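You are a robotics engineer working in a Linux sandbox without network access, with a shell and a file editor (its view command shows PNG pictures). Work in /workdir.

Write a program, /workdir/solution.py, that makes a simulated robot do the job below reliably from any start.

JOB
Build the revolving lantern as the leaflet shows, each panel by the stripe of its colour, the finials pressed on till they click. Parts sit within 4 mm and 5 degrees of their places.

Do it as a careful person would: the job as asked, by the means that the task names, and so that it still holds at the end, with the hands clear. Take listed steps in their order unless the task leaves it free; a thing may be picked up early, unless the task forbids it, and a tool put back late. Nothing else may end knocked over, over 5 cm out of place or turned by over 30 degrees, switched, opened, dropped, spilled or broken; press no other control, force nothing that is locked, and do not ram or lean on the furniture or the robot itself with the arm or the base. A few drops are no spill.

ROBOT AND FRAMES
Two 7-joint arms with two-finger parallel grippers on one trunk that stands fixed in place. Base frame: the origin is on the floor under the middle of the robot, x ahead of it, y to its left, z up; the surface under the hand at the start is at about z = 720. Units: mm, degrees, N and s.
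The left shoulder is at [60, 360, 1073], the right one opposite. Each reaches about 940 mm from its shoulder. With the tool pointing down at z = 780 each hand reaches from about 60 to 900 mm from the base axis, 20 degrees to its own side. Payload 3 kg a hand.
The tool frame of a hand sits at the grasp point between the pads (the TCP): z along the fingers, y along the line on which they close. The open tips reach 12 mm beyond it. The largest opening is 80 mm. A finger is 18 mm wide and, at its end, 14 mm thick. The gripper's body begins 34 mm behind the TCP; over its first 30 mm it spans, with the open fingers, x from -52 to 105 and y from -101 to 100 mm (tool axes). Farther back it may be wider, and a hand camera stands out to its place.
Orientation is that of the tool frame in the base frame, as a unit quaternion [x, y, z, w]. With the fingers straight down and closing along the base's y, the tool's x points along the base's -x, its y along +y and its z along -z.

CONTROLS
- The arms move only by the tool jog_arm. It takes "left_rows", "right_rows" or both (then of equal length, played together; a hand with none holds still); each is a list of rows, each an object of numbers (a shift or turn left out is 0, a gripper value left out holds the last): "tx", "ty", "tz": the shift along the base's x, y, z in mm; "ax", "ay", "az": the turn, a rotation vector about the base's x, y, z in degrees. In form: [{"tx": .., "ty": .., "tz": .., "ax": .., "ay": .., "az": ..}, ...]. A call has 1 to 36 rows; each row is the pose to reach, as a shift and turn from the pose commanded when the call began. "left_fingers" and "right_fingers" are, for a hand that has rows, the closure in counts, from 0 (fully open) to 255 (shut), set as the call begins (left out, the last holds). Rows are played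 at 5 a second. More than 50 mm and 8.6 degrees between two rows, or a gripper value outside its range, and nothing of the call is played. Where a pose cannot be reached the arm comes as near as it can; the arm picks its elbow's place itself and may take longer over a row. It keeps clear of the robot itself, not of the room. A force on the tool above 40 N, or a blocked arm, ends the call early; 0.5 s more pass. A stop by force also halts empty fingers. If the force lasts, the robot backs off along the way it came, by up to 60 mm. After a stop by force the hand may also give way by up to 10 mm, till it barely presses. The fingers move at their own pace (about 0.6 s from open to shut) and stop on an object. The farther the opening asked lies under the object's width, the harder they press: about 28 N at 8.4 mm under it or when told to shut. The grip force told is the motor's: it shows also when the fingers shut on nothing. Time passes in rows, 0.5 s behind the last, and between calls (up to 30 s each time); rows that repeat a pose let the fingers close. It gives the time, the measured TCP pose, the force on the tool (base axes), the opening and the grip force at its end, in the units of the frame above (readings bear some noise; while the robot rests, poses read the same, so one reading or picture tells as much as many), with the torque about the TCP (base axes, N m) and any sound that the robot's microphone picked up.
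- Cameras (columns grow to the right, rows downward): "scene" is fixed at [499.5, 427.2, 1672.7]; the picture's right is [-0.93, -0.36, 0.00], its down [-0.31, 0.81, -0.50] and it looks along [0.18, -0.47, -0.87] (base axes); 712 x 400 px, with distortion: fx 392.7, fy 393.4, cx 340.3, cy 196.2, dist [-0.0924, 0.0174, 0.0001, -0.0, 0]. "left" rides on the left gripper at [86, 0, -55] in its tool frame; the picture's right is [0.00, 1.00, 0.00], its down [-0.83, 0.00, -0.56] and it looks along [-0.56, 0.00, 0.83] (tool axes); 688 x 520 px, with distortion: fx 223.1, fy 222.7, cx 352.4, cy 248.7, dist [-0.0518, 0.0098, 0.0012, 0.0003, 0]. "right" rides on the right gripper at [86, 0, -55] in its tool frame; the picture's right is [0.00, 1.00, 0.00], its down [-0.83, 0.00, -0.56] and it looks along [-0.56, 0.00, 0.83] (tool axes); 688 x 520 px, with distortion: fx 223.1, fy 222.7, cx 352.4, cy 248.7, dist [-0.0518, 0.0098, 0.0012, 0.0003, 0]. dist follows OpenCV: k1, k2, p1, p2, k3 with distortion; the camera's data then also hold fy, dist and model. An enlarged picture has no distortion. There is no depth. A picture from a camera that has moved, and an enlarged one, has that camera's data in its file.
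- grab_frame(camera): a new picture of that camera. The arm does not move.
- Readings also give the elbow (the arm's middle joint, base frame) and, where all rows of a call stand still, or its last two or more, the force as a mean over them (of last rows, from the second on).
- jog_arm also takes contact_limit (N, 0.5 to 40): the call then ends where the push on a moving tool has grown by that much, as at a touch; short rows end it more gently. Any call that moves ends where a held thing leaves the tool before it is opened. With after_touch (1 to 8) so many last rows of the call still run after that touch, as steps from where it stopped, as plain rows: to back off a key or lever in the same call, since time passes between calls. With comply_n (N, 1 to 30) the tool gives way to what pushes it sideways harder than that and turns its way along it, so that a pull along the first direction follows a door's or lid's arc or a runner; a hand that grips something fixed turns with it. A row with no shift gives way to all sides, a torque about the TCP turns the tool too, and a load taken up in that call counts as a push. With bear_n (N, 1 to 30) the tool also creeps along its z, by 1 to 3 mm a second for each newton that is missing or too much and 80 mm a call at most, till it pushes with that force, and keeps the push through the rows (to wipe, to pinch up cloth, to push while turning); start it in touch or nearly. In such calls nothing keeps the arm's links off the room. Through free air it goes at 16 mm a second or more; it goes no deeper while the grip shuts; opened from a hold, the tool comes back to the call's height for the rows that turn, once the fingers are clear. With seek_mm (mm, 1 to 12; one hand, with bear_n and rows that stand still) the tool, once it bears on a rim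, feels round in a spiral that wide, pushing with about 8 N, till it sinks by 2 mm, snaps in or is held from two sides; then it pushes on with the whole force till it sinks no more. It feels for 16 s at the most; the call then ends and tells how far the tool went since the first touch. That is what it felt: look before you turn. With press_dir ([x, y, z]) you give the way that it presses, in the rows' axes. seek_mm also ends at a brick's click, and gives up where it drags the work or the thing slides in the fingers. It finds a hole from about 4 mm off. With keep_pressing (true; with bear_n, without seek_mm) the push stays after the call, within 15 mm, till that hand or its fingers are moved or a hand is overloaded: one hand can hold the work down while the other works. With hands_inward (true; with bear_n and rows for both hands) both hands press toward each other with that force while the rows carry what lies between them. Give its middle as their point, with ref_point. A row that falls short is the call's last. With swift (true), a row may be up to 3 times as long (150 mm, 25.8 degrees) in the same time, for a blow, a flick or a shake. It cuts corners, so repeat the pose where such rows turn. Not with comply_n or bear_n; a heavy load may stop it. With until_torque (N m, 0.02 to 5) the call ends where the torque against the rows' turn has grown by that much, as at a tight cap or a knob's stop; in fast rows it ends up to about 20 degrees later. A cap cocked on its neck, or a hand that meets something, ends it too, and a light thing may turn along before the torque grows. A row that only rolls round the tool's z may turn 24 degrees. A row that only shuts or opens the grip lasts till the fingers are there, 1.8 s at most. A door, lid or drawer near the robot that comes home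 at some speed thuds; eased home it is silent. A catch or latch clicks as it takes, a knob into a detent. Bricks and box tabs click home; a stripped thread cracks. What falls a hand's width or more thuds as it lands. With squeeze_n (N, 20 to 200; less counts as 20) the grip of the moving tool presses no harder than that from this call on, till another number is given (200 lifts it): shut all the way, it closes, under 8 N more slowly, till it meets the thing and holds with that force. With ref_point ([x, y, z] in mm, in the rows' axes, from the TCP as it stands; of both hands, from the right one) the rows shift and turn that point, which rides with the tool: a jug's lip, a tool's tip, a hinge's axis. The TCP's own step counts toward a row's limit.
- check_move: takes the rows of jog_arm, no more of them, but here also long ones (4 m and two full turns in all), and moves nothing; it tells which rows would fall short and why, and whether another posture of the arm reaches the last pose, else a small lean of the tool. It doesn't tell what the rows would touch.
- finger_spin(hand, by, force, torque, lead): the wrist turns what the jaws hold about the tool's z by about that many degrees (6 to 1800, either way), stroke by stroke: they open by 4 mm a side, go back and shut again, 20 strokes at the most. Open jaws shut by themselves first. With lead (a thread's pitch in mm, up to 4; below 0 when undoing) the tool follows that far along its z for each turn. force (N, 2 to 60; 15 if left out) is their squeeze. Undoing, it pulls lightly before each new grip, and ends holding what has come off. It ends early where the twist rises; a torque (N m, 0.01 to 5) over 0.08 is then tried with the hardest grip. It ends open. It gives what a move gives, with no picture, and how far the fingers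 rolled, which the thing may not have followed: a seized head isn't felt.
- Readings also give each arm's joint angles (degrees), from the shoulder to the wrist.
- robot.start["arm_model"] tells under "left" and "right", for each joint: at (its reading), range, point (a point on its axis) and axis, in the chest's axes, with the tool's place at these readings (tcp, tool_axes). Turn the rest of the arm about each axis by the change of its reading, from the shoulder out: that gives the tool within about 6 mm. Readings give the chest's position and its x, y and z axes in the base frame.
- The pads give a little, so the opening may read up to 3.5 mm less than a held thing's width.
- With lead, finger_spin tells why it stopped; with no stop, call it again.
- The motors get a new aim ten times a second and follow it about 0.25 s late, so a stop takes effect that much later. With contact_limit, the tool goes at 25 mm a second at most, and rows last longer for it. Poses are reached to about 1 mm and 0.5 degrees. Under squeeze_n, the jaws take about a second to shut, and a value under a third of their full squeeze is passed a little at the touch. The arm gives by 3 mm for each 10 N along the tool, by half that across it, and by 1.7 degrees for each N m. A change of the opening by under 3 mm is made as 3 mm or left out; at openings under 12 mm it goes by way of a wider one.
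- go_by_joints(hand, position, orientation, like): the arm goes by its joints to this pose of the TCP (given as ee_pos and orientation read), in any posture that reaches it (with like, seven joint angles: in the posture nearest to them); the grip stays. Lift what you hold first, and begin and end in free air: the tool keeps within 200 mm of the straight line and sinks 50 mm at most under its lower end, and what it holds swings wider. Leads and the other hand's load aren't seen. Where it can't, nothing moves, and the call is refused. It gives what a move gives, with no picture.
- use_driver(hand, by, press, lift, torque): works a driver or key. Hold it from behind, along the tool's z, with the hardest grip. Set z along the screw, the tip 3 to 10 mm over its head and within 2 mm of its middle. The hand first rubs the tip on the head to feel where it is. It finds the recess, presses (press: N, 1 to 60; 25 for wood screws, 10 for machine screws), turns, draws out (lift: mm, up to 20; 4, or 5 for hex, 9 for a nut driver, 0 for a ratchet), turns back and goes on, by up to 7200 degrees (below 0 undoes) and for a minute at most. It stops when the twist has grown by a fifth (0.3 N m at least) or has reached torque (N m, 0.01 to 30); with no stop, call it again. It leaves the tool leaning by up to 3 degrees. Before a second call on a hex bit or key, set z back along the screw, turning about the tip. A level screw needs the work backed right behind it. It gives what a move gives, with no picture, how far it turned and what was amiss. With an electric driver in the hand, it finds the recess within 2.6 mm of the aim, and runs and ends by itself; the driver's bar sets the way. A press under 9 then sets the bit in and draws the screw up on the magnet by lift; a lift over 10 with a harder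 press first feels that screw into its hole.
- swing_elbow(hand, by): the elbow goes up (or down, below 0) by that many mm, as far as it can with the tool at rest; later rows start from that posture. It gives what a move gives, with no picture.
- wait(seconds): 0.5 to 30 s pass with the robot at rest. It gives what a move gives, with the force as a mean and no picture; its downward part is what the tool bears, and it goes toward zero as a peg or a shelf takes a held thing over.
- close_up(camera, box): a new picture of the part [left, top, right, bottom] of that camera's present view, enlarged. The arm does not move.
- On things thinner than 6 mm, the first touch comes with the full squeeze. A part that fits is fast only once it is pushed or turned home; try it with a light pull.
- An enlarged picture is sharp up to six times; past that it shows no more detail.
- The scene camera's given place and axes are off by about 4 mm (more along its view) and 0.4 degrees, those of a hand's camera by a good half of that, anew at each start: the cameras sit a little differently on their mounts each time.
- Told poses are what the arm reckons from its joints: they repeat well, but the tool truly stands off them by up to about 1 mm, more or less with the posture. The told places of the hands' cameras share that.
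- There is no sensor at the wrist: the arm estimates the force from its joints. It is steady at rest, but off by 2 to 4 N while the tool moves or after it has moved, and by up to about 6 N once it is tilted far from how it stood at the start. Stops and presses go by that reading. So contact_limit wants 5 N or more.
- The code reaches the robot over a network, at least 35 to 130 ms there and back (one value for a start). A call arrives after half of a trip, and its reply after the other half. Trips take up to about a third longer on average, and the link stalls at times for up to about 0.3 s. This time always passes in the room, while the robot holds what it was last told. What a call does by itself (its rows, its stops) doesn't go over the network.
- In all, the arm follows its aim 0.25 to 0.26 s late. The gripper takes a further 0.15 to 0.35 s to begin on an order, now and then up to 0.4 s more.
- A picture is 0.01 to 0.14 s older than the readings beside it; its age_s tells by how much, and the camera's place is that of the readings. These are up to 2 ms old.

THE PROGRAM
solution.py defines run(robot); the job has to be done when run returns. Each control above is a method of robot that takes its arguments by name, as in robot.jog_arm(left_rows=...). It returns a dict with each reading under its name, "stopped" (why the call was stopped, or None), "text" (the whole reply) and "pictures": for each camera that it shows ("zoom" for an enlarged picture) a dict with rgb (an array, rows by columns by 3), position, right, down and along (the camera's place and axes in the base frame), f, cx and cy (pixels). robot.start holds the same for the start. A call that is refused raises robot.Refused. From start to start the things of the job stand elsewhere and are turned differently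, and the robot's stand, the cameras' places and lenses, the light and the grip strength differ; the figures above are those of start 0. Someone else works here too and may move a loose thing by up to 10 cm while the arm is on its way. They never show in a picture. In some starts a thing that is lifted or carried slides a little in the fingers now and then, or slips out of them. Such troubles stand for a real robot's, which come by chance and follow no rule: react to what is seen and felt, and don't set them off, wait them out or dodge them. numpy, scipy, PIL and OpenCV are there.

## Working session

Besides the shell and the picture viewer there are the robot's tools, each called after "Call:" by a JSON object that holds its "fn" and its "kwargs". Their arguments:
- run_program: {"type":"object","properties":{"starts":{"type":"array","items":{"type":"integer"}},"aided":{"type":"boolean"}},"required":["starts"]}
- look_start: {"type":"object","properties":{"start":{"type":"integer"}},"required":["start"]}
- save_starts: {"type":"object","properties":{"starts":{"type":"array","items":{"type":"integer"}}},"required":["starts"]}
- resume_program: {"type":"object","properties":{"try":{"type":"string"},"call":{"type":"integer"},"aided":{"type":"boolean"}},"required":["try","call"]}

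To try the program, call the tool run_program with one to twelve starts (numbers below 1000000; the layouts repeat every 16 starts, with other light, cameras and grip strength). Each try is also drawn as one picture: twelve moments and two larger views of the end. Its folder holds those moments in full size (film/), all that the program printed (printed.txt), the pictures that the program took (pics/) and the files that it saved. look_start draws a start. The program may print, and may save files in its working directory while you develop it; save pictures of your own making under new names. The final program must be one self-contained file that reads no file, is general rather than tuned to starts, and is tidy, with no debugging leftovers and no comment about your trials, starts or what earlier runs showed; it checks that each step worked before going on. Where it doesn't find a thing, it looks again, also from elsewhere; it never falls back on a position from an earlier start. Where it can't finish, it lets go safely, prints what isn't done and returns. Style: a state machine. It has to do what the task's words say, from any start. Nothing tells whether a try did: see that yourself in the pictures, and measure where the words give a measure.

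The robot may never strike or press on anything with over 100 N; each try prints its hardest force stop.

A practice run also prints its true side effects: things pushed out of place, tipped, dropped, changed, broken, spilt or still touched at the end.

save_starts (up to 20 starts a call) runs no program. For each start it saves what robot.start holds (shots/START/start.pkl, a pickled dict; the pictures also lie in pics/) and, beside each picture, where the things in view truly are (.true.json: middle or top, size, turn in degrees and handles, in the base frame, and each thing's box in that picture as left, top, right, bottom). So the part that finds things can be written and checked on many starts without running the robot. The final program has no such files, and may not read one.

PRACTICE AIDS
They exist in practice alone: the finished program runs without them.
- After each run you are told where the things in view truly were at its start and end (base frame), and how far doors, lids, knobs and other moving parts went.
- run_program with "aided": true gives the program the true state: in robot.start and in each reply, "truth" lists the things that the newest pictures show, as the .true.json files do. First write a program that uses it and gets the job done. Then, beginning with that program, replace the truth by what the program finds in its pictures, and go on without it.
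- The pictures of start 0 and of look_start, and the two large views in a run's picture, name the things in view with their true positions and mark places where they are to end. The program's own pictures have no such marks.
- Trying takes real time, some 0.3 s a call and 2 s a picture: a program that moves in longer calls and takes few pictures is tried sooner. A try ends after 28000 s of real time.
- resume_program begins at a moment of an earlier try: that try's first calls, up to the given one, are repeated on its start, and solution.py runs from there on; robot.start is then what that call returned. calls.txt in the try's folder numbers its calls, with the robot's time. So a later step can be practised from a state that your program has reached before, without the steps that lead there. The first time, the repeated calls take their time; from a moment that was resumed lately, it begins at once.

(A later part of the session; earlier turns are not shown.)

```bash
cd /workdir; cat src/h_skills.py src/i_job.py
```

```text
# ----------------------------------------------------------------------------------------------
# Skills: gripping, measuring a held part against its seat, steering it, and letting go.
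# ----------------------------------------------------------------------------------------------
TOUCH = 7.0                # N; the push at which a guarded move ends
PRESS = 33.0               # N; the most that a finial is pressed with
PRESS_TRAVEL = 16.0        # beyond the touch; the arm gives by so much under a firm push
PLACE_SHIFT, PLACE_TURN = 4.0, 5.0


class Builder(Planner):
    """The planner, the lantern's seats and the single moves of the work."""

    def __init__(self, robot):
        super().__init__(robot)
        self.seats = lantern_seats()

    def lantern(self):
        return [self.base] + [seat.thing for seat in self.seats if seat.thing]

    def loose(self, kind):
        return [thing for thing in self.every(kind) if thing not in self.lantern()]

    def set_fingers(self, hand, opening):
        self.play(hand, [hand.aim], opening)

    def grip(self, hand, thing, grip, tool):
        """Comes down on a thing with open fingers and closes them on it."""
        above, opening = shifted(tool, 14 * rising(tool)), hand.opening
        self.glide(hand, [above, tool], step=8.0, contact_limit=TOUCH + 1)
        if distance(hand.pose, tool) > 2.5:
            raise Trouble(f"the fingers met something on the way to a {thing.kind.name}")
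        self.set_fingers(hand, 0.0)
        self.note("grip", thing, width=hand.opening, off=hand.pose[:3, 3] - tool[:3, 3])  #dev
        if not max(0.5, grip.width - 6) < hand.opening < grip.width + 4:
            self.set_fingers(hand, opening)
            raise Trouble(f"the fingers didn't close on a {thing.kind.name}")
        hand.load, hand.hold, hand.grip_width = thing, inverse(grip.tool), hand.opening
        thing.views, thing.support, thing.sunk = [], None, 0.0

    def rise(self, hand, by, way=None):
        self.glide(hand, [shifted(hand.aim, by * (rising(hand.aim) if way is None else way))],
                   step=8.0, rest=0, contact_limit=2 * TOUCH)

    def let_go(self, hand, opening):
        self.set_fingers(hand, opening)
        hand.load = hand.hold = None
        self.rise(hand, PICK_RISE)

    def post_watcher(self, hand, points, lowest):
        """Brings the other hand to look at the points along the fingers' closing line.

        It leaves room for the hand to go down to the lowest pose. Gives the hands that see them."""
        watcher, path = self.other(hand), hand.arm.follow(hand.joints, [lowest])
        keep_off = hand.solids() + (hand.solids(lowest, path[-1]) if path is not None else [])
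        top = shifted(hand.pose, 25 * UP)
        keep_off += hand.gripper(top) + [CAMERA_BODY.moved(top)] + [
            solid for solid in (hand.load.solids() if hand.load else [])]
        hidden_by = self.solids(hand.load) + hand.solids()
        aslant = 45 if hand.load.kind is FINIAL else 0
        found = self.face(watcher, points, heading(hand.pose[:3, 1]) + aslant, 35, 230, may_displace=False,
                          period=180 - 2 * aslant, keep_off=keep_off, hidden_by=hidden_by)
        return [hand, watcher] if found else [hand]

    def gauge(self, thing, seat, lookers, holder=None):
        """Measures a part and the lantern around its seat in the same pictures.

        The lantern is placed as the first of the lookers reckons it. Gives the part's quality."""
        near = [guide.thing for guide in seat.guides] + self.every(CROWN) * (seat.kind is FINIAL)
        mouth = apply(seat.entry(self.base.pose), seat.kind.skin * (1, 1, 0))
        views = [self.picture(hand, np.vstack([mouth, thing.skin()]), 34) for hand in lookers]
        before, frame = self.base.pose, pose(mouth.mean(0))
        fit = Fit(views, [thing, self.base] + near, self.solids(thing, self.base, *near))
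        whole = fit.free([self.base] + near + [thing] * (holder is None), (1.2, 1.2, 0.6, 0.1, 0.1, 0.5), frame)
        for other in near:
            fit.free([other], (0.3, 0.3, 0.3, 0.5, 0.5, 1.0 if other.kind is CROWN else 2.0))
        fit.search(whole, 3.0, [self.base] + near, views[:1])
        for view in views[1:]:
            fit.search(fit.free([view], (1.3, 1.3, 1.3, 0.08, 0.08, 0.08), frame), 4.0, [self.base] + near, [view])
        if holder:
            play, pitch = 1.5 if thing.kind.is_round else 0.6, min(2.5, thing.kind.radius / 15)
            own = fit.free([thing], (2.0, 1.0, 2.0, min(play, pitch), pitch, play), holder.pose)
        else:
            own = fit.free([thing], (1.5, 1.5, 1.5, 1.5, 1.5, 2.0), pose(thing.middle()))
        fit.search(own, 5.0, [thing])
        fit.refine()
        quality, values = fit.quality(thing), fit.values()
        for _ in range(2):
            if quality < GOOD_FIT + 0.1:
                own.spread = own.spread * (2.2, 1.3, 2.2, 1.3, 2.8, 1.3)
                for reach in (16.0, 7.0):
                    fit.search(own, reach, [thing])
                fit.refine()
                if fit.quality(thing) > max(quality + 0.1, GOOD_FIT):
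                    quality, values = fit.quality(thing), fit.values()
                fit.adopt(values)
        for other in self.lantern():
            if other not in fit.things:
                other.pose = self.base.pose @ inverse(before) @ other.pose
        frame_quality = max(fit.quality(other) for other in [self.base] + near)
        self.note("gauge", thing, views=views, things=fit.things, q=quality, fq=frame_quality, own=own.value, whole=whole.value[[0, 1, 2, 5]])  #dev
        if frame_quality < GOOD_FIT:
            raise LanternMoved("the lantern isn't where it was")
        if holder:
            holder.hold = inverse(holder.pose) @ thing.pose
        return quality

    def find_lantern(self):
        """Finds the base anew, and takes it that the parts on it have moved along."""
        before, parts = self.base.pose, self.lantern()[1:]
        hand = min(self.hands, key=lambda hand: (hand.load is not None, abs(hand.arm.shoulder[1] - before[1, 3])))
        top = self.region((-80, 80), (-80, 80), BASE_HEIGHT)
        views = self.tour([(hand, [top], azimuth, 45, 300) for azimuth in (180, 180 - 55 * hand.arm.side)])
        if not views or self.measure(self.base, views, (4, 4, 0.3, 0.05, 0.05, 2), (14.0, 5.0)) < GOOD_FIT:
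            self.base.pose = before
            self.seek(self.base)
        self.base.pose, self.base.in_doubt = BASE.twin(self.base.pose, before), False
        for part in parts:
            part.pose = self.base.pose @ inverse(before) @ part.pose

    def steer(self, hand, goal, **options):
        """Brings the held part to a pose, turning it only if its tilt or yaw is truly off."""
        thing = hand.load
        goal = thing.kind.twin(goal, thing.pose)
        if angle_between(goal, thing.pose) > 0.55:
            target = goal @ inverse(thing.pose) @ hand.aim
        else:
            target = shifted(hand.aim, goal[:3, 3] - thing.pose[:3, 3])
        return self.glide(hand, [target], **options)

    def slide(self, hand, position, **options):
        """Shifts the held part's origin to a position without turning it."""
        return self.glide(hand, [shifted(hand.aim, position - hand.load.pose[:3, 3])], **options)

    def push_down(self, hand, by):
        """Presses down by so much at most, and tells whether a click has been heard."""
        self.glide(hand, [shifted(hand.aim, -by * UP)], step=1.5, rest=2, contact_limit=PRESS)
        return "snap" in self.heard or "click" in self.heard

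    def depth_in(self, thing, seat):
        """How far the highest point of a part's underside is past its seat's entry."""
        underside = apply(thing.pose, thing.kind.skin * (1, 1, 0))
        return seat.entry(self.base.pose)[2, 3] - underside[:, 2].max()

    def misfit(self, seat, thing):
        """How far a part is from its place: in mm at its middle, and in degrees."""
        place = seat.kind.twin(self.base.pose @ seat.local, thing.pose)
        return (float(np.linalg.norm(apply(place, seat.kind.middle) - thing.middle())),
                angle_between(place, thing.pose))


# ----------------------------------------------------------------------------------------------
# The job as a state machine. Each state is a method that gives the next state.
# ----------------------------------------------------------------------------------------------
MOST_TROUBLES = 6          # in a row, with nothing achieved between them
MOST_FETCHES = 90
ENTRY_TRIES = 5
WELL_PLAY = 9.0            # from a finger in the middle of a well to its wall
PUSHER = pose((-91.8, 0, 25), tool_rotation(0, 30))     # the tool with its tips at the base's side


class Job(Builder):
    def __init__(self, robot):
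        super().__init__(robot)
        self.task = None               # the plan that is being carried out
        self.seat = None               # where it leads; None if the thing is only put aside
        self.lookers = []
        self.origin = None             # where the base stood at first
        self.site = None               # where the lantern is built
        self.left_lying = set()        # finials that can't be stood up where they are
        self.trouble = None
        self.troubles = self.tries = self.fetches = 0

    def run(self):
        state = self.survey
        state = getattr(self, 'first', state)  #dev
        while state:
            self.note("state", name=state.__name__)  #dev
            try:
                state = state()
            except Trouble as trouble:
                print(f"Trouble: {trouble}.")
                self.trouble, self.troubles = trouble, self.troubles + 1
                state = self.recover if self.troubles <= MOST_TROUBLES else self.finish

    def survey(self):
        self.take_stock()
        self.origin = self.base.pose
        self.site = self.best_site()
        return self.choose

    def best_site(self):
        """Where the base has to stand for the panels to be in reach: as near its place as may be."""
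        sites = []
        for drag in DRAGS:
            site = shifted(self.origin, (-drag, 0, 0))
            frame = [Thing(seat.kind, site @ seat.local) for seat in self.seats if seat.step in (4, 5)]
            self.things += frame
            plans = [self.cheapest([(panel, seat) for panel in self.every(seat.kind)], site)[0]
                     for seat in self.seats if seat.kind in PANELS]
            del self.things[-len(frame):]
            worst = max(plan.cost if plan else np.inf for plan in plans)
            self.note("site", drag=drag, worst=worst)  #dev
            sites.append((worst + 0.05 * drag + 2.0 * (drag > 0) + 3.0 * (drag > 45), -drag, site))
            if worst < 7:
                break
        return min(sites, key=lambda entry: entry[:2])[2]

    def cheapest(self, pairs, base):
        """The cheapest plan for any pair of a thing and a seat, and that seat."""
        best, chosen = None, None
        for thing, seat in pairs:
            plan = self.plan(thing, self.seat_places(seat, base), best.cost - 0.5 if best else np.inf)
            if plan:
                best, chosen = plan, seat
        return best, chosen

    def footprint(self):
        """The room that the lantern takes, from where the base stands to where it is to stand."""
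        block = box((-80, 80), (-80, 80), (0, 185))
        return [block.moved(frame) for frame in (self.base.pose, self.site, self.origin)]

    def plan_aside(self, thing, upright):
        """Plans to put a thing where there is room around it, and tells whether that can be done."""
        spots = self.free_spots(thing, self.footprint(), upright)
        self.task = spots and self.plan(thing, spots)
        return bool(self.task)

    def choose(self):
        """Decides what is to be moved next, and how."""
        empty = [seat for seat in self.seats if not seat.thing]
        self.task, self.seat, self.tries = None, None, 0
        if any(thing.in_doubt for thing in self.things):
            return self.look_again
        if not empty or self.fetches > MOST_FETCHES:
            return self.push_back
        to_drag = len(empty) == len(self.seats) and distance(self.base.pose, self.site) > 8
        for thing in sorted(self.loose(FINIAL), key=lambda thing: tilt_of(thing.pose)):
            in_the_way = least_gap(thing.skin(), self.footprint()) < 39
            if in_the_way or (tilt_of(thing.pose) > 20 and thing not in self.left_lying):
                if self.plan_aside(thing, True):
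                    return self.approach
                self.left_lying.add(thing)
        for thing in self.loose(FINIAL):
            if least_gap(thing.skin(), self.footprint()) < 39 and self.plan_aside(thing, False):
                return self.approach
        for thing in self.loose(TEA_LIGHT) + self.loose(CAROUSEL):
            if to_drag and least_gap(thing.skin(), self.footprint()) < 8 and self.plan_aside(thing, True):
                return self.approach
        if to_drag:
            self.task = self.plan(self.base, Places(self.site @ self.base.kind.symmetries[:1]))
            if self.task:
                return self.approach
        supports = [thing.support for thing in self.things]
        for seat in [seat for seat in empty if seat.step == empty[0].step]:
            parts = [thing for thing in self.loose(seat.kind) if thing not in supports]
            self.task, self.seat = self.cheapest([(thing, seat) for thing in parts], self.base.pose)
            if self.task:
                return self.approach
        return self.unblock

    def unblock(self):
        """Plans to lean a panel that bars the way to the next part on another, or to shift the part."""
        seat = next(seat for seat in self.seats if not seat.thing)
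        places = self.seat_places(seat, self.base.pose)
        panels = [panel for kind in PANELS for panel in self.loose(kind)]
        movable = [panel for panel in panels if panel not in [other.support for other in panels]]
        for count, part in itertools.product((1, 2), self.loose(seat.kind)):
            near = sorted(movable, key=lambda panel: distance(panel.pose, part.pose))
            for panel, *more in itertools.combinations(near[:3], count):
                if not self.plan(part, places, without=[panel] + more):
                    continue
                uprights = [other for other in panels if other not in [panel] + more and not other.support]
                uprights.sort(key=lambda other: (round(other.pose[0, 3] / 30), distance(other.pose, panel.pose)))
                for frame, support in ((frame, other) for other in uprights
                                       for frame in self.leaning_places(panel, other)):
                    self.task = self.plan(panel, Places(frame @ panel.kind.symmetries))
                    before, panel.pose = panel.pose, frame
                    freed = self.task and self.plan(part, places, without=more)
                    panel.pose = before
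                    if freed:
                        self.task.support = support
                        return self.approach
        for part in self.loose(seat.kind) if seat.kind not in STANDS else ():
            if self.plan_aside(part, True) or (part.kind is FINIAL and self.plan_aside(part, False)):
                self.failures.append(self.task.place.tool)
                return self.approach
        raise Trouble(f"no {seat.kind.name} can be brought to its place")

    def look_again(self):
        """Finds the things whose places are in doubt."""
        if self.base.in_doubt:
            self.find_lantern()
            if len(self.lantern()) == 1 and distance(self.base.pose, self.site) > DRAGS[-1]:
                self.origin = self.base.pose
                self.site = self.best_site()
        for thing in [thing for thing in self.things if thing.in_doubt]:
            self.seek(thing)
        return self.choose

    def approach(self):
        """Brings the hand over the thing and makes sure that the thing is still there."""
        hand, thing, pick = self.task.hand, self.task.thing, self.task.pick
        self.note("task", thing, plan=self.task)  #dev
        self.fetches += 1
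        self.travel(hand, pick.above, pick.posture, pick.opening)
        thing.in_doubt = not self.confirm(thing, hand)
        tool = thing.kind.twin(thing.pose, pick.frame) @ self.task.grip.tool
        if thing.in_doubt or distance(tool, pick.tool) > 3.5 or angle_between(tool, pick.tool) > 4:
            thing.views = []
            return self.choose
        pick.tool = tool
        return self.drag if thing is self.base else self.grasp

    def grasp(self):
        task = self.task
        self.grip(task.hand, task.thing, task.grip, task.pick.tool)
        self.rise(task.hand, task.pick.rise)
        return self.carry

    def drag(self):
        """Draws the base to the site, with a finger in each of its wells."""
        hand, tool = self.task.hand, self.task.pick.tool
        self.glide(hand, [shifted(tool, 12 * UP)], step=8.0, rest=0, contact_limit=TOUCH)
        self.glide(hand, [shifted(tool, -2 * UP)], step=2.0, contact_limit=TOUCH)
        if hand.pose[2, 3] > tool[2, 3] + 3:
            raise Trouble("the fingers don't go into the wells")
        way = (self.site - self.base.pose)[:3, 3] * (1, 1, 0)
        self.base.in_doubt = True
        reply = self.glide(hand, [shifted(hand.pose, way + WELL_PLAY * unit(way) - UP)], step=3.0, contact_limit=25)
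        self.note("push", off=hand.pose[:3, 3] - tool[:3, 3], way=way, reply=reply)  #dev
        self.base.pose = shifted(self.base.pose, way)
        self.glide(hand, [shifted(hand.aim, 1.5 * UP - 4 * unit(way))], rest=0)
        self.rise(hand, PICK_RISE)
        return self.choose

    def carry(self):
        hand, place = self.task.hand, self.task.place
        self.travel(hand, place.above, place.posture)
        if not self.seat:
            return self.set_down
        entry = self.seat.entry(self.base.pose)
        points = apply(entry, self.seat.kind.skin[::1 + len(self.seat.kind.skin) // 24] * (1, 1, 0.3) + 3 * UP)
        self.lookers = self.post_watcher(hand, points, place.tool)
        return self.line_up

    def set_down(self):
        """Puts a thing aside and sees how it has come to stand."""
        hand, thing, place = self.task.hand, self.task.thing, self.task.place
        self.glide(hand, [shifted(place.tool, 10 * UP)], step=10.0, rest=0, contact_limit=TOUCH)
        self.glide(hand, [place.tool], step=2.5, contact_limit=TOUCH)
        self.let_go(hand, place.opening)
        thing.support = self.task.support
        if not thing.support and tilt_of(thing.pose) < 30:
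            thing.pose = flat_pose(*thing.pose[:2, 3], BOARD_TOP, yaw_of(thing.pose))
        view = self.picture(hand, thing.skin(), 30)
        spread = (2, 2, 0.5, 2, 2, 2) if thing.kind in PANELS else (4, 4, 0.3, 0.3, 0.3, 15)
        quality = self.measure(thing, [view], spread, (8.0, 4.0))
        self.note("aside", thing, views=[view], q=quality, off=thing.pose[:3, 3] - place.frame[:3, 3])  #dev
        thing.views, thing.in_doubt = [view], quality < GOOD_FIT
        self.left_lying.discard(thing)
        return self.choose

    def sight(self):
        if self.gauge(self.task.thing, self.seat, self.lookers, self.task.hand) < GOOD_FIT - 0.15:
            raise Trouble(f"the {self.seat.kind.name} isn't in the hand as it should be")

    def line_up(self):
        """Steers the part, by what the cameras see, to just over its seat."""
        hand, thing = self.task.hand, self.task.thing
        for height in (6.5, 3.5):
            self.sight()
            entry = self.seat.entry(self.base.pose)
            over = thing.pose[2, 3] - entry[2, 3]
            if over > height + 8 or angle_between(thing.kind.twin(entry, thing.pose), thing.pose) > 2:
                self.steer(hand, shifted(entry, max(over - 1.5, height + 4) * UP), step=5.0)
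            self.steer(hand, shifted(entry, height * UP), step=5.0, contact_limit=TOUCH)
        for height in (2.3, 1.1):
            self.slide(hand, entry[:3, 3] + height * UP)
        self.note("lined", off=thing.pose[:3, 3] - entry[:3, 3], turn=turn_vector(thing.kind.twin(entry, thing.pose)[:3, :3] @ thing.pose[:3, :3].T))  #dev
        return self.enter

    def enter(self):
        """Lowers the part a little way into its seat, and backs out if it doesn't go in."""
        hand, thing = self.task.hand, self.task.thing
        entry, sink = self.seat.entry(self.base.pose), min(5.0, self.seat.depth - 1.5)
        self.heard = ""
        reply = self.slide(hand, entry[:3, 3] - sink * UP, step=1.3, contact_limit=TOUCH)
        self.sight()
        depth = self.depth_in(thing, self.seat)
        self.note("enter", depth=depth, reply=reply)  #dev
        if depth > sink - 2.6:
            return self.press if thing.kind is FINIAL else self.lower
        self.rise(hand, 11.0, UP)
        self.tries += 1
        if self.tries >= ENTRY_TRIES:
            raise Trouble(f"a {thing.kind.name} doesn't go into its seat")
        return self.line_up

    def lower(self):
        """Lowers the part to the bottom of its seat; where it sticks, it is eased and set right."""
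        hand, thing = self.task.hand, self.task.thing
        way_in = self.task.place.rise - self.seat.hover - 0.2
        for force in (TOUCH, TOUCH + 3, TOUCH + 6):
            bottom = self.seat.entry(self.base.pose)[:3, 3] - way_in * UP
            if thing.pose[2, 3] > bottom[2] + 10:
                self.slide(hand, bottom + 6 * UP, step=4.0, rest=0, contact_limit=force + 2)
            if thing.pose[2, 3] < bottom[2] + 12:
                self.slide(hand, bottom, step=1.5, contact_limit=force)
            self.note("lower", left=thing.pose[:3, 3] - bottom)  #dev
            if thing.pose[2, 3] < bottom[2] + 3:
                return self.release
            self.rise(hand, 2.0, UP)
            self.sight()
            entry = self.seat.entry(self.base.pose)
            self.steer(hand, shifted(entry, (thing.pose[2, 3] - entry[2, 3]) * UP), contact_limit=force)
        raise Trouble(f"a {thing.kind.name} sticks in its seat")

    def press(self):
        """Presses a finial home. If it doesn't click, the finger tips bear on it from above."""
        hand, thing = self.task.hand, self.task.thing
        rest = self.seat.depth - self.depth_in(thing, self.seat)
        clicked = self.push_down(hand, rest + PRESS_TRAVEL - 1) or self.push_down(hand, PRESS_TRAVEL + 4)
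        self.note("press", clicked=clicked, depth=self.depth_in(thing, self.seat))  #dev
        self.let_go(hand, self.task.place.opening)
        thing.pose = shifted(self.seat.entry(self.base.pose), -self.seat.depth * UP)
        if not clicked:
            tips = pose(apply(thing.pose, FINIAL.top), hand.aim[:3, :3]) @ pose(-FINGER_TIP * UP)
            self.glide(hand, [shifted(tips, 25 * UP), shifted(tips, 8 * UP)], opening=4.0, contact_limit=TOUCH)
            clicked = self.push_down(hand, 8 + PRESS_TRAVEL + 3)
            self.rise(hand, PICK_RISE, UP)
        if not clicked:
            print("A finial was pressed hard, but no click was heard.")
            return self.inspect
        self.seat.thing, self.troubles = thing, 0
        return self.choose

    def release(self):
        self.let_go(self.task.hand, self.task.place.opening)
        return self.inspect

    def inspect(self):
        """Makes sure that the part sits in its place, by a second look if the first leaves doubt."""
        thing, seat, hand = self.task.thing, self.seat, self.task.hand
        for last_look in (False, True):
            quality = self.gauge(thing, seat, self.lookers)
            off, turned = self.misfit(seat, thing)
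            self.note("inspect", thing, off=off, turned=turned, at=(inverse(self.base.pose) @ thing.pose)[:3, 3])  #dev
            if quality > GOOD_FIT - 0.1 and off < PLACE_SHIFT and turned < PLACE_TURN:
                seat.thing, self.troubles = thing, 0
                return self.choose
            if not last_look:
                self.face(hand, thing.skin()[::8], heading(hand.pose[:3, 0]), 35, 220, may_displace=False)
        thing.sunk, thing.in_doubt = self.depth_in(thing, seat) + seat.hover, quality < GOOD_FIT - 0.1
        self.task = None
        raise Trouble(f"a {thing.kind.name} doesn't sit in its place")

    def get_clear(self):
        """Lifts the working hand out of where it was working."""
        hand, task = self.task.hand, self.task
        if hand.load and not hand.holds():
            self.set_fingers(hand, task.place.opening)
            hand.load = None
        near = [stance.above[2, 3] for stance in (task.pick, task.place)
                if np.linalg.norm((stance.above - hand.pose)[:2, 3]) < 25]
        self.rise(hand, max([10.0] + [height - hand.pose[2, 3] for height in near]), UP)

    def recover(self):
        """Gets clear after a trouble, and goes on with what is in the hand or looks again."""
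        if self.site is None:
            return self.survey
        if not self.task:
            return self.choose
        hand, self.tries = self.task.hand, 0
        self.failures.append((self.task.place if hand.load else self.task.pick).tool)
        self.get_clear()
        if isinstance(self.trouble, LanternMoved):
            self.find_lantern()
        if not hand.load:
            self.task.thing.in_doubt = not isinstance(self.trouble, NoWay)
            return self.choose
        places = (self.seat_places(self.seat, self.base.pose) if self.seat
                  else Places(self.task.place.frame @ hand.load.kind.symmetries))
        plan = self.replan(self.task, places)
        if not plan or self.troubles == MOST_TROUBLES - 1:
            plan, self.seat = self.replan(self.task, self.way_back()), None
        if not plan:
            raise Trouble(f"there is no place for the {hand.load.kind.name} in the hand")
        self.task = plan
        return self.carry

    def way_back(self):
        """The place that the thing in the hand was taken from."""
        return Places(self.task.pick.tool @ self.task.hand.hold, rises=self.task.pick.rise)

    def push_back(self):
        """Pushes the lantern, by the near side of its base, to where the base stood at first."""
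        self.task, forward = None, self.origin[:3, 0]
        hand = self.left if self.base.pose[1, 3] > 0 else self.right
        tool = pose(self.base.pose[:3, 3], self.origin[:3, :3]) @ PUSHER
        for short in (4.0, 0.0, 0.0):
            way = (self.origin - self.base.pose)[:3, 3] * (1, 1, 0)
            self.note("push", way=way, yaw=yaw_of(self.base.pose) - yaw_of(self.origin))  #dev
            ahead = way @ forward
            if ahead < 1.5:
                break
            self.travel(hand, shifted(tool, -25 * forward), opening=FULL_OPENING)
            self.glide(hand, [shifted(tool, -2 * forward)], step=6.0, rest=0, contact_limit=25)
            aside = np.clip(way - ahead * forward, -0.4 * ahead, 0.4 * ahead)
            self.glide(hand, [shifted(tool, (ahead - min(short, ahead / 2)) * forward + aside)],
                       step=3.0, contact_limit=25)
            for thing in self.lantern():
                thing.pose = shifted(thing.pose, (hand.aim - tool)[:3, 3] * (1, 1, 0))
            tool = hand.aim
            self.glide(hand, [shifted(tool, -25 * forward)])
            self.find_lantern()
        return self.finish

    def finish(self):
        """Puts back what is still held, takes the hands away and tells what isn't done."""
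        for hand in sorted(self.hands, key=lambda hand: hand.load is None):
            try:
                if hand.load:
                    self.get_clear()
                plan = hand.load and self.replan(self.task, self.way_back())
                if plan:
                    self.travel(hand, plan.place.above, plan.place.posture)
                if hand.load:
                    self.glide(hand, [shifted(hand.aim, -300 * UP)], step=4.0, contact_limit=TOUCH)
                    self.let_go(hand, self.task.place.opening)
                self.travel(hand, hand.home)
            except Trouble as trouble:
                print(f"Trouble: {trouble}.")
        missing = [seat.kind.name for seat in self.seats if not seat.thing]
        print("Not in place: " + ", ".join(missing) + "." if missing else "The lantern is built.")


def run(robot):
    Job(robot).run()
```

```bash
cd /workdir; cat src/f_scene.py src/g_plan.py
```

```text
# ----------------------------------------------------------------------------------------------
# Finding the things on the table.
# ----------------------------------------------------------------------------------------------
BOARD_TOP = TABLE_TOP + BOARD_THICKNESS
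WORK_AREA = (450, -750), (1100, 600)
RESTING = (5, 5, 0.5, 0.5, 0.5, 10)         # how far off a first guess of a pose may be
TIPPED = (5, 5, 5, 15, 15, 15)
GOOD_FIT = 0.42
PANELS = (RED_PANEL, YELLOW_PANEL)
KIT = {RED_PANEL: 2, YELLOW_PANEL: 2, CROWN: 1, CAROUSEL: 1, POST: 4, SPINDLE: 1, TEA_LIGHT: 2,
       FINIAL: 4}
STANDS = {RED_PANEL: RAILS, YELLOW_PANEL: RAILS, POST: RACK, SPINDLE: RACK, CROWN: BATTENS}
KIT_ROOM = box((-210, 110), (-480, 440), (0, 165))      # around the base


def regauged(thing):
    """Turns a round thing about its axis so that its y lies level."""
    if thing.kind.is_round and 3 < tilt_of(thing.pose) < 177:
        level = thing.pose[:3, :3].T @ np.cross(UP, thing.pose[:3, 2])
        thing.pose = thing.pose @ flat_pose(0, 0, 0, heading(level) - 90)


class Scene(Cell):
    """The cell, and the means to learn what stands where in it."""

    def __init__(self, robot):
        super().__init__(robot)
        self.base = self.board = None

    def every(self, kind):
        return [thing for thing in self.things if thing.kind is kind]

    def best_views(self, thing, views, count=4):
        """The sharpest views of a thing, each from another place."""
        skin, solids, rated = thing.skin()[::1 + len(thing.kind.skin) // 40], self.solids(thing), []
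        for view in views:
            sharpness = view.focus / view.project(thing.middle())[1]
            seen = view.shows(skin, solids).mean()
            if seen > 0.25:
                rated.append((seen ** 2 * sharpness, view))
        chosen = []
        for _, view in sorted(rated, key=lambda pair: -pair[0]):
            if all(distance(view.told, other.told) > 5 for other in chosen):
                chosen.append(view)
        return chosen[:count]

    def measure(self, thing, views, spread, reaches=(8.0,), judges=None):
        """Fits a thing to views from where it is believed to be, and gives the fit's quality."""
        fit = Fit(views, [thing], self.solids(thing))
        freedom = fit.free([thing], spread, pose(thing.middle()))
        for reach in reaches:
            fit.search(freedom, reach)
        if len(views) > 1:
            fit.free_views(views, 0.4, 0.03)
        fit.refine()
        regauged(thing)
        return fit.quality(thing, judges)

    def guesses(self, kind, frame):
        """The poses worth trying for a kind around a rough one, with their spreads and handicaps."""
        yield frame, RESTING, 0.0
        middle = apply(frame, kind.middle)
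        if kind is CROWN:
            for height in (BOARD_TOP, BOARD_TOP + 8):
                yield pose(np.r_[frame[:2, 3], height], frame[:3, :3]), RESTING, 0.0
        if kind is POST:
            for yaw in (22.5, 45, 67.5):
                yield frame @ flat_pose(0, 0, 0, yaw), RESTING, 0.0
        if kind is FINIAL:
            floor = round(Thing(kind, frame).skin()[:, 2].min())
            for rest, yaw in [(kind.rests[0], 0)] + [(kind.rests[1], 45 * i) for i in range(8)]:
                yield flat_pose(*middle[:2], floor, yaw) @ rest, (3, 3, 0.5, 1, 1, 20), 0.0
        if kind in (TEA_LIGHT, CAROUSEL) and self.board:
            local = apply(inverse(self.board.pose), middle)
            beyond = np.abs(local[:2]) - self.board.kind.solids[0].half[:2]
            for axis in np.flatnonzero(np.abs(beyond) < kind.radius):
                outward = self.board.pose[:3, axis] * np.sign(local[axis])
                for tilt in (15, 30, 45):
                    rotation = turn(tilt * np.cross(UP, outward))
                    centre = np.r_[middle[:2], BOARD_TOP - 5 + kind.middle[2]]
                    yield pose(centre - rotation @ kind.middle, rotation), TIPPED, 0.04

    def identify(self, kind, frame, views):
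        """The best fit of a kind near a rough pose: the thing and the fit's quality."""
        views = self.best_views(Thing(kind, frame), views)
        best = Thing(kind, frame), 0.0
        for start, spread, handicap in self.guesses(kind, frame) if views else ():
            thing = Thing(kind, start)
            reach = 8.0 + kind.radius / 20
            quality = self.measure(thing, views, spread, (reach, reach / 2)) - handicap
            if quality > best[1]:
                best = thing, quality
        best[0].views = views
        return best

    def find(self, kind, count, views, area, rests, heights):
        """Seeks things of a kind in an area of the views, notes them and gives them."""
        covered = [solid for thing in self.things for solid in thing.solids()
                   if thing.kind not in (BOARD, RACK, BATTENS)]
        found = []
        for frame, score in ColourMap(views, covered, *area).candidates(kind, rests, heights, 2 * count + 3):
            taken = [solid for thing in self.every(kind) for solid in thing.solids()]
            if least_gap(Thing(kind, frame).skin(), taken) < 0:
                continue
            thing, quality = self.identify(kind, frame, views)
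            self.note("find", thing, score=score, quality=quality)  #dev
            if quality > GOOD_FIT and least_gap(thing.skin(), taken) > -1.5:
                found.append(thing)
                self.things.append(thing)
                if len(found) == count:
                    break
        return found

    def note(self, *what, **values):  #dev
        pass  #dev

    def calibrate(self, views):
        """Finds how each camera sits on its mount from views of the base, taken all round."""
        views = [view for view in views if view.shows(self.base.skin()[::9]).mean() > 0.8]
        fit = Fit(views, [self.base], self.solids(self.base))
        fit.free([self.base], (5, 5, 0.5, 0.02, 0.02, 3))
        mounts = {hand: fit.free([view for view in views if view.hand is hand], (1.5, 1.5, 3, 0.25, 0.25, 0.25))
                  for hand in self.hands}
        fit.refine((6.0, 5.0, 3.5))
        fit.free_views(views, 0.35, 0.03)
        fit.refine()
        for hand, mount in mounts.items():
            hand.mount_error = hand.mount_error @ mount.motion()
        quality = fit.quality(self.base)
        for view in views:
            view.pose = view.told @ view.hand.mount_error
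        return quality

    def balance(self, views):
        """Takes the board's colour in each camera from the ground around the base."""
        ring = np.vstack([apply(self.base.pose, circle(60) * radius) for radius in (120, 135, 150)])
        for hand in self.hands:
            samples = [view.sample(view.project(ring)[0][None])[0, view.shows(ring, self.solids())]
                       for view in views if view.hand is hand]
            samples = np.vstack(samples + [BOARD_COLOUR])
            bright = samples[samples[:, 1] >= np.percentile(samples[:, 1], 35)]
            whole = bright[bright.max(1) < 250] if (bright.max(1) < 250).sum() > 20 else bright
            hand.board_colour = np.median(whole / whole[:, 1:2], 0) * np.median(bright[:, 1])

    def find_base(self):
        """Finds the base in a wide view, from where the hands are or from above the table."""
        table = np.array([(x, y, BOARD_TOP) for x in (500, 950) for y in (-350, 350)])
        places = [(hand, None) for hand in self.hands]
        places += [(hand, pose((500, hand.arm.side * y, 1100), tool_rotation(0, 10)))
                   for y in (120, 300) for hand in self.hands[::-1]]
        for hand, place in places:
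            if place is not None:
                self.travel(hand, place)
            found = self.find(BASE, 1, [self.picture(hand, table)], WORK_AREA, BASE.rests, [BOARD_TOP])
            if found:
                found[0].pose = BASE.twin(found[0].pose, np.eye(4))
                return found[0]
        raise Trouble("the base is nowhere to be seen")

    def region(self, xs, ys, z):
        """The corners of a rectangle that lies as given from the base."""
        return self.base.pose[:3, 3] + [(x, y, z) for x in xs for y in ys]

    def tour(self, stops):
        """Views of some regions from each stop, which is a hand and what it is to face."""
        views = []
        for hand, regions, *wishes in stops:
            if self.face(hand, regions[0], *wishes, hidden_by=[]):
                views += [self.picture(hand, region, 20) for region in regions]
        return views

    def find_kit(self, views):
        """Seeks the parts that are still missing, and tells whether none is missing now."""
        middle = self.base.pose[:2, 3]
        area = middle + (-300, -560), middle + (220, 520)
        for kind, count in KIT.items():
            missing = count - len(self.every(kind))
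            heights = {CROWN: [BOARD_TOP + 8], TEA_LIGHT: [BOARD_TOP, TABLE_TOP],
                       CAROUSEL: [BOARD_TOP, TABLE_TOP]}.get(kind, [BOARD_TOP])
            rests = kind.rests if kind is FINIAL else kind.rests[:1]
            for thing in self.find(kind, missing, views, area, rests, heights) if missing else ():
                if kind in STANDS:
                    yaw = yaw_of((self.board if kind is CROWN else thing).pose)
                    self.things.append(Thing(STANDS[kind], flat_pose(*thing.pose[:2, 3], BOARD_TOP, yaw)))
        return all(len(self.every(kind)) == count for kind, count in KIT.items())

    def take_stock(self):
        """Looks over the table, calibrates the cameras and finds all the parts."""
        self.things, self.unexplored = [], [box((450, 1200), (-700, 700), (TABLE_TOP, 1000))]
        self.base = self.find_base()
        middle = self.base.pose[:3, 3]
        self.board = Thing(BOARD, pose(middle + (-41, 0, -BOARD_THICKNESS)))
        self.things = [self.base, self.board]
        leaflet = Thing(LEAFLET, pose(middle + (135, 20, -BOARD_THICKNESS)))
        self.unexplored = [KIT_ROOM.moved(pose(middle))] + leaflet.solids()
        base, centre = self.region((-80, 80), (-80, 80), 28), self.region((-230, 110), (-170, 170), 8)
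        right, left = self.region((-240, 130), (-490, -90), 8), self.region((-230, 110), (90, 430), 50)
        far = self.region((-40, 150), (-490, -90), 8)
        views = self.tour([
            (self.right, [right, base], 200, 55, 400, 0), (self.right, [base, centre], 180, 55, 290, 0),
            (self.right, [base, centre], -90, 55, 290, 90), (self.right, [far, right, base], 0, 80, 380, 180),
            (self.left, [left, base], 170, 50, 380, 0), (self.left, [base, centre], 135, 55, 290, 0),
            (self.left, [base, centre], 90, 55, 290, -90), (self.left, [left, base], 0, 80, 400, 180)])
        if self.calibrate(views) < GOOD_FIT:
            raise Trouble("the views of the base don't agree")
        self.balance(views)
        self.board.pose = pose(self.base.pose[:3, 3] + (-41, 0, -BOARD_THICKNESS))
        self.measure(self.board, views, (30, 30, 0.02, 0.02, 0.02, 2), (40, 15, 6))
        wide = [view for view in views if view.focus < 500]
        behind = middle[:2] + (60, -350), middle[:2] + (420, 350)
        if not self.find(LEAFLET, 1, wide, behind, LEAFLET.rests, [TABLE_TOP]):
            self.things.append(leaflet)
        del self.unexplored[1:]
        for y in (-290, -440, -150, 0, 200, None):
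            if self.find_kit(views):
                self.unexplored = []
                return
            if y is None:
                raise Trouble("not all the parts are to be seen")
            hand = self.right if middle[1] + y < 0 else self.left
            near, far = (self.region(xs, (y - 110, y + 110), 8) for xs in ((-240, 0), (-40, 170)))
            views += self.tour([(hand, [far, near], 0, 75, 270, 180),
                                (hand, [near, far], 90 * hand.arm.side, 55, 280)])

    def confirm(self, thing, hand):
        """Measures a thing anew in a picture from a hand near it; tells whether it is still there."""
        view, believed = self.picture(hand, thing.skin(), 22), thing.pose
        views = [view] + self.best_views(thing, thing.views, 3)
        fit = Fit(views, [thing], self.solids(thing))
        fit.free([thing], (1.5, 1.5, 0.7, 1.5, 1.5, 2), pose(thing.middle()))
        fit.free_views(views[1:], 1.0, 0.1)
        whole = fit.free(views[1:] + [thing], (1.2, 1.2, 0.5, 0.02, 0.02, 0.02), pose(thing.middle()))
        fit.search(whole, 4.0, views=[view])
        fit.refine()
        quality = fit.quality(thing, [view])
        self.note("confirm", thing, views=[view], quality=quality, moved=thing.middle() - apply(believed, thing.kind.middle))  #dev
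        if quality < GOOD_FIT:
            thing.pose = believed
        return quality >= GOOD_FIT

    def seek(self, thing):
        """Finds a thing again that is not where it was believed to be, looking ever wider."""
        centre, views = np.r_[thing.middle()[:2], BOARD_TOP], []
        hands = sorted(self.hands, key=lambda hand: np.linalg.norm(hand.arm.shoulder - centre))
        heights = [BOARD_TOP, TABLE_TOP] + [BOARD_TOP + 8] * (thing.kind is CROWN)
        self.things.remove(thing)
        self.unexplored = [cylinder(100 + thing.kind.radius, (0, thing.kind.top[2])).moved(pose(centre))]
        try:
            for span, hand in ((130, hands[0]), (260, hands[0]), (260, hands[1]), (450, hands[0])):
                region = centre + [(x * span, y * span, 0) for x, y in CORNERS]
                core = centre + (region - centre) * 90 / span
                views += self.tour([(hand, [core, region], azimuth + span / 4, elevation, 190 + span / 2)
                                    for azimuth, elevation in ((150, 60), (40, 75), (-90, 65))])
                area = centre[:2] - span, centre[:2] + span
                if self.find(thing.kind, 1, views, area, thing.kind.rests, heights):
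                    vars(thing).update(vars(self.things.pop()))
                    return
        finally:
            self.things.append(thing)
            self.unexplored = []
        raise Trouble(f"a {thing.kind.name} is lost")
# ----------------------------------------------------------------------------------------------
# Planning: the places in the lantern, and the hand and grip that bring a thing to a place.
# ----------------------------------------------------------------------------------------------
PICK_RISE = 40.0           # from a grip up to where the hand comes from and goes to
PALM_ROOM, FINGER_ROOM, ARM_ROOM = 3.0, 0.8, 6.0
DRAGS = (0, 15, 30, 44, 58)
PROP_TILT = 12.0           # of a panel that leans on another


class Seat:
    """A place in the lantern.

    A part goes into it from straight above, for the last stretch (depth) led by the base or by
    the parts in the seats that are its guides. It is first measured higher up by hover."""

    def __init__(self, step, kind, local, depth, guides=(), hover=12.0):
        self.step, self.kind, self.local = step, kind, local
        self.depth, self.guides, self.hover = depth, guides, hover
        self.thing = None

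    def entry(self, base):
        """The pose in which a part begins to go in, as the guides truly stand."""
        frame = shifted(base @ self.local, self.depth * UP)
        if not self.guides:
            return frame
        meant = np.array([apply(base @ seat.local, seat.kind.top) for seat in self.guides])
        found = np.array([apply(seat.thing.pose, seat.kind.top) for seat in self.guides])
        arms, moves = meant - meant.mean(0), found - meant
        yaw = math.degrees(np.cross(arms, moves)[:, 2].sum() / ((arms ** 2).sum() + 1))
        return shifted(frame, moves.mean(0) * (1, 1, 0)) @ flat_pose(0, 0, 0, yaw)


def lantern_seats():
    """All the seats, in the order of the leaflet's steps and the far ones first."""
    shoulder = BASE_HEIGHT + BAR_LENGTH
    lights = [Seat(2, TEA_LIGHT, pose((0, side * WELL_OFFSET, BASE_HEIGHT - WELL_DEPTH)), WELL_DEPTH)
              for side in (1, -1)]
    spindle = Seat(3, SPINDLE, pose(UP * (BASE_HEIGHT - SPINDLE_DEPTH)), SPINDLE_DEPTH)
    carousel = Seat(4, CAROUSEL, pose(UP * (BASE_HEIGHT + CAROUSEL_LIFT)),
                    SPINDLE.top[2] - SPINDLE_DEPTH - CAROUSEL_LIFT, [spindle])
    posts = [Seat(5, POST, pose((x * POST_OFFSET, y * POST_OFFSET, BASE_HEIGHT - TENON_LENGTH)),
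                  TENON_LENGTH) for x in (1, -1) for y in (1, -1)]
    panels = []
    for kind, x, y in ((RED_PANEL, 1, 0), (YELLOW_PANEL, 0, 1), (YELLOW_PANEL, 0, -1), (RED_PANEL, -1, 0)):
        local = flat_pose(x * POST_OFFSET, y * POST_OFFSET, BASE_HEIGHT, 90 * x)
        guides = [post for post in posts if post.local[:2, 3] @ (x, y) > 0]
        panels.append(Seat(6, kind, local, BAR_LENGTH, guides, PEG_LENGTH + 10))
    crown = Seat(7, CROWN, pose(UP * shoulder), PEG_LENGTH, posts)
    finials = [Seat(8, FINIAL, pose((*post.local[:2, 3], shoulder + CROWN_THICKNESS)),
                    PEG_LENGTH - CROWN_THICKNESS, [post]) for post in posts]
    return lights + [spindle, carousel] + posts + panels + [crown] + finials


def rising(tool):
    """The way up that keeps the pads in their planes."""
    return unit(UP - tool[2, 1] * tool[:3, 1])


class Places:
    """Poses that a thing may be taken from or put to, what each costs, and the rise from it."""

    def __init__(self, frames, costs=0.0, rises=PICK_RISE):
        self.frames = np.array(frames).reshape(-1, 4, 4)
        self.costs, self.rises = (np.broadcast_to(values, len(self.frames)) for values in (costs, rises))


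class Stance:
    """A way for a hand to stand at a thing: the thing's pose, the tool's, and the opening."""

    def __init__(self, places, index, tool, opening, cost):
        self.index, self.frame, self.rise = index, places.frames[index], places.rises[index]
        self.tool, self.opening, self.cost = tool, opening, cost
        self.above = shifted(tool, self.rise * rising(tool))
        self.posture = None            # at the pose above


class Plan:
    def __init__(self, hand, thing, grip, pick, place):
        self.hand, self.thing, self.grip, self.pick, self.place = hand, thing, grip, pick, place
        self.cost = grip.penalty + pick.cost + place.cost
        self.support = None            # what the thing is to lean on


class Planner(Scene):
    """The scene, and the means to choose how to move the things in it."""

    def __init__(self, robot):
        super().__init__(robot)
        self.failures = []             # tool poses that have led to trouble

    def stance(self, hand, grip, places, solids, limit, barred):
        """The cheapest stance under a limit with room for the hand, or None.

        The places with the barred indices are left out, and those without room are added to them."""
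        tools = places.frames @ grip.tool
        raised = tools + places.rises[:, None, None] * (pose(UP) - np.eye(4))
        slack = np.minimum(hand.arm.slack(tools), hand.arm.slack(raised))
        easy = tool_rotation(heading(tools[0, :3, 3] - hand.arm.shoulder), 15)
        costs = places.costs + angles_from(easy, tools) / 70 + (np.maximum(0, 40 - slack) / 16) ** 2
        for failure in self.failures:
            near = np.linalg.norm(tools[:, :3, 3] - failure[:3, 3], axis=1) < 15
            costs += 3.0 * (near & (angles_from(failure[:3, :3], tools) < 25))
        costs[(slack < 0) | (tools[:, 2, 2] > -0.15)] = np.inf
        costs[barred] = np.inf
        left = np.flatnonzero(costs < limit)
        corners = (PALM_CORNERS @ tools[left, :3, :3].transpose(0, 2, 1) + tools[left, None, :3, 3]).reshape(-1, 3)
        gaps = np.minimum(self.board.solids()[0].gap(corners), corners[:, 2] - TABLE_TOP)
        costs[left[gaps.reshape(-1, len(PALM_CORNERS)).min(1) < PALM_ROOM]] = np.inf
        best = None
        for i in np.argsort(costs):
            if costs[i] >= limit:
                break
            way = [shifted(tools[i], rise * rising(tools[i]))
                   for rise in np.linspace(0, places.rises[i], 2 + int(places.rises[i] // 30))]
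            room = least_gap(apply(way[0], PALM_SKIN), solids)
            if room >= PALM_ROOM:
                room = min(room, *(least_gap(apply(tool, PALM_SKIN), solids) for tool in way[1:]))
            if room < PALM_ROOM:
                barred.append(i)
                continue
            for spare in (16, 11, 7):
                fingers = np.vstack([finger_skin(grip.width + spare), finger_skin(grip.width)])
                gap = least_gap(np.vstack([apply(tool, fingers) for tool in way]), solids)
                cost = costs[i] + max(0, 10 - room) / 2 + max(0, 3 - gap) + (16 - spare) / 8
                if gap >= FINGER_ROOM and cost < limit:
                    best = Stance(places, i, tools[i], grip.width + spare, cost)
                    limit = cost
                if gap > 3:
                    break
        return best

    def posed(self, hand, stance, solids, barred):
        """Finds the arm a posture for a stance, or else bars it; tells whether there is one."""
        postures = hand.arm.postures(stance.above, hand.joints)
        for posture in sorted(postures, key=lambda joints: np.abs(joints - hand.joints).sum()):
            path = hand.arm.follow(posture, [stance.tool])
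            if path is not None:
                middles, radii = hand.arm.balls(path[[0, -1]])
                if min(least_gap(balls, solids, radii) for balls in middles) > ARM_ROOM:
                    stance.posture = posture
                    return True
        barred.append(stance.index)
        return False

    def plan(self, thing, places, limit=np.inf, without=()):
        """The cheapest plan under a limit to take a thing and bring it to one of the places."""
        solids, best = self.solids(thing, *without), None
        starts = Places(thing.pose @ thing.kind.symmetries, rises=max(PICK_RISE, thing.sunk + 12))
        for grip, hand in itertools.product(thing.kind.grips, self.hands):
            no_picks, no_places = [], []
            while len(no_places) < 300:
                left = limit - grip.penalty
                pick = self.stance(hand, grip, starts, solids, left, no_picks)
                place = pick and self.stance(hand, grip, places, solids, left - pick.cost, no_places)
                if not place:
                    break
                if self.posed(hand, pick, solids, no_picks) and self.posed(hand, place, solids, no_places):
                    best = Plan(hand, thing, grip, pick, place)
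                    limit = best.cost - 0.3
                    break
        return best

    def replan(self, plan, places):
        """The plan for a thing that is in the hand already, as it sits there, or None."""
        hand, solids, barred = plan.hand, self.solids(plan.thing), []
        grip = Grip(inverse(hand.hold), plan.grip.width, 0.0)
        while place := self.stance(hand, grip, places, solids, np.inf, barred):
            if self.posed(hand, place, solids, barred):
                return Plan(hand, plan.thing, grip, plan.pick, place)
        return None

    def seat_places(self, seat, base):
        """Where a part may be let go in its seat; a panel may slide the last of the way by itself."""
        shorts = np.array((0.0, 10.0, 20.0) if seat.kind in PANELS else (0.0,))
        frames = [shifted(base @ seat.local, short * UP) @ seat.kind.symmetries for short in shorts]
        shorts = shorts.repeat(seat.kind.turns)
        return Places(frames, shorts / 4, seat.depth + seat.hover - shorts)

    def free_spots(self, thing, keep_off, upright=True):
        """Places on the board for a thing, with room around it and clear of some solids.

        A lying thing may be let go with a tilt that it rights itself from. If it isn't to be
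        upright, it lies with its top towards the robot."""
        xs, ys = np.meshgrid(np.arange(-140, 141, 10), np.arange(-400, 401, 10))
        points = apply(self.board.pose, np.c_[xs.ravel(), ys.ravel(), np.full(xs.size, BOARD_THICKNESS)])
        radius = thing.kind.skin[:, 0].max()
        others = [solid for other in self.things if other not in (thing, self.board) for solid in other.solids()]
        room, away = (np.min([solid.gap(points + 12 * UP) for solid in solids], 0) - radius
                      for solids in (others, keep_off))
        reach = np.max([np.linalg.norm((points - hand.arm.shoulder)[:, :2], axis=1) for hand in self.hands], 0)
        costs = (np.maximum(0, 45 - room) / 12 + np.maximum(0, 85 - away) / 12
                 + np.maximum(0, reach - 740) / 60)
        costs[(room < 18) | (away < 45)] = np.inf
        if upright:
            tilts = (0, 8, 14, 19) if tilt_of(thing.pose) > 60 else (0,)
            ways = [(flat_pose(0, 0, 1.0 + radius * math.sin(math.radians(tilt)), yaw)
                     @ pose(rotation=turn((0, tilt, 0))), (tilt / 8) ** 2)
                    for yaw in range(0, 360, 15) for tilt in tilts]
        else:
            ways = [(flat_pose(0, 0, 1.0, yaw) @ thing.kind.rests[1] @ flat_pose(0, 0, 0, over), 0.0)
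                    for yaw in (150, 180, 210) for over in (0, 180)]
        frames, prices = [], []
        for _ in range(12):
            i = costs.argmin()
            if np.isfinite(costs[i]):
                frames += [shifted(frame, points[i]) for frame, _ in ways]
                prices += [costs[i] + price for _, price in ways]
                costs[np.linalg.norm(points - points[i], axis=1) < 35] = np.inf
        return Places(frames, prices) if frames else None

    def leaning_places(self, panel, upright):
        """Poses in which a panel leans towards an upright one with an end jutting out past it."""
        plane = panel.kind.twin(flat_pose(*upright.pose[:3, 3], yaw_of(upright.pose)), flat_pose(0, 0, 0, -90))
        for side, jut in itertools.product((0, 180), (-40, 40)):
            def leaning(foot):
                return plane @ flat_pose(0, 0, 1.0, side) @ pose((jut, foot, 0), turn((PROP_TILT, 0, 0)))

            edge = spaced((-52, -1.5, 117), (52, -1.5, 117), 4)
            for foot in np.arange(40.0, 15.0, -0.5):
                if least_gap(apply(leaning(foot), edge), upright.solids()) < 1.0:
                    frame = leaning(foot + 0.5)
                    if least_gap(apply(frame, panel.kind.skin), self.solids(panel, upright, self.board)) > 1:
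                        yield frame
                    break
```

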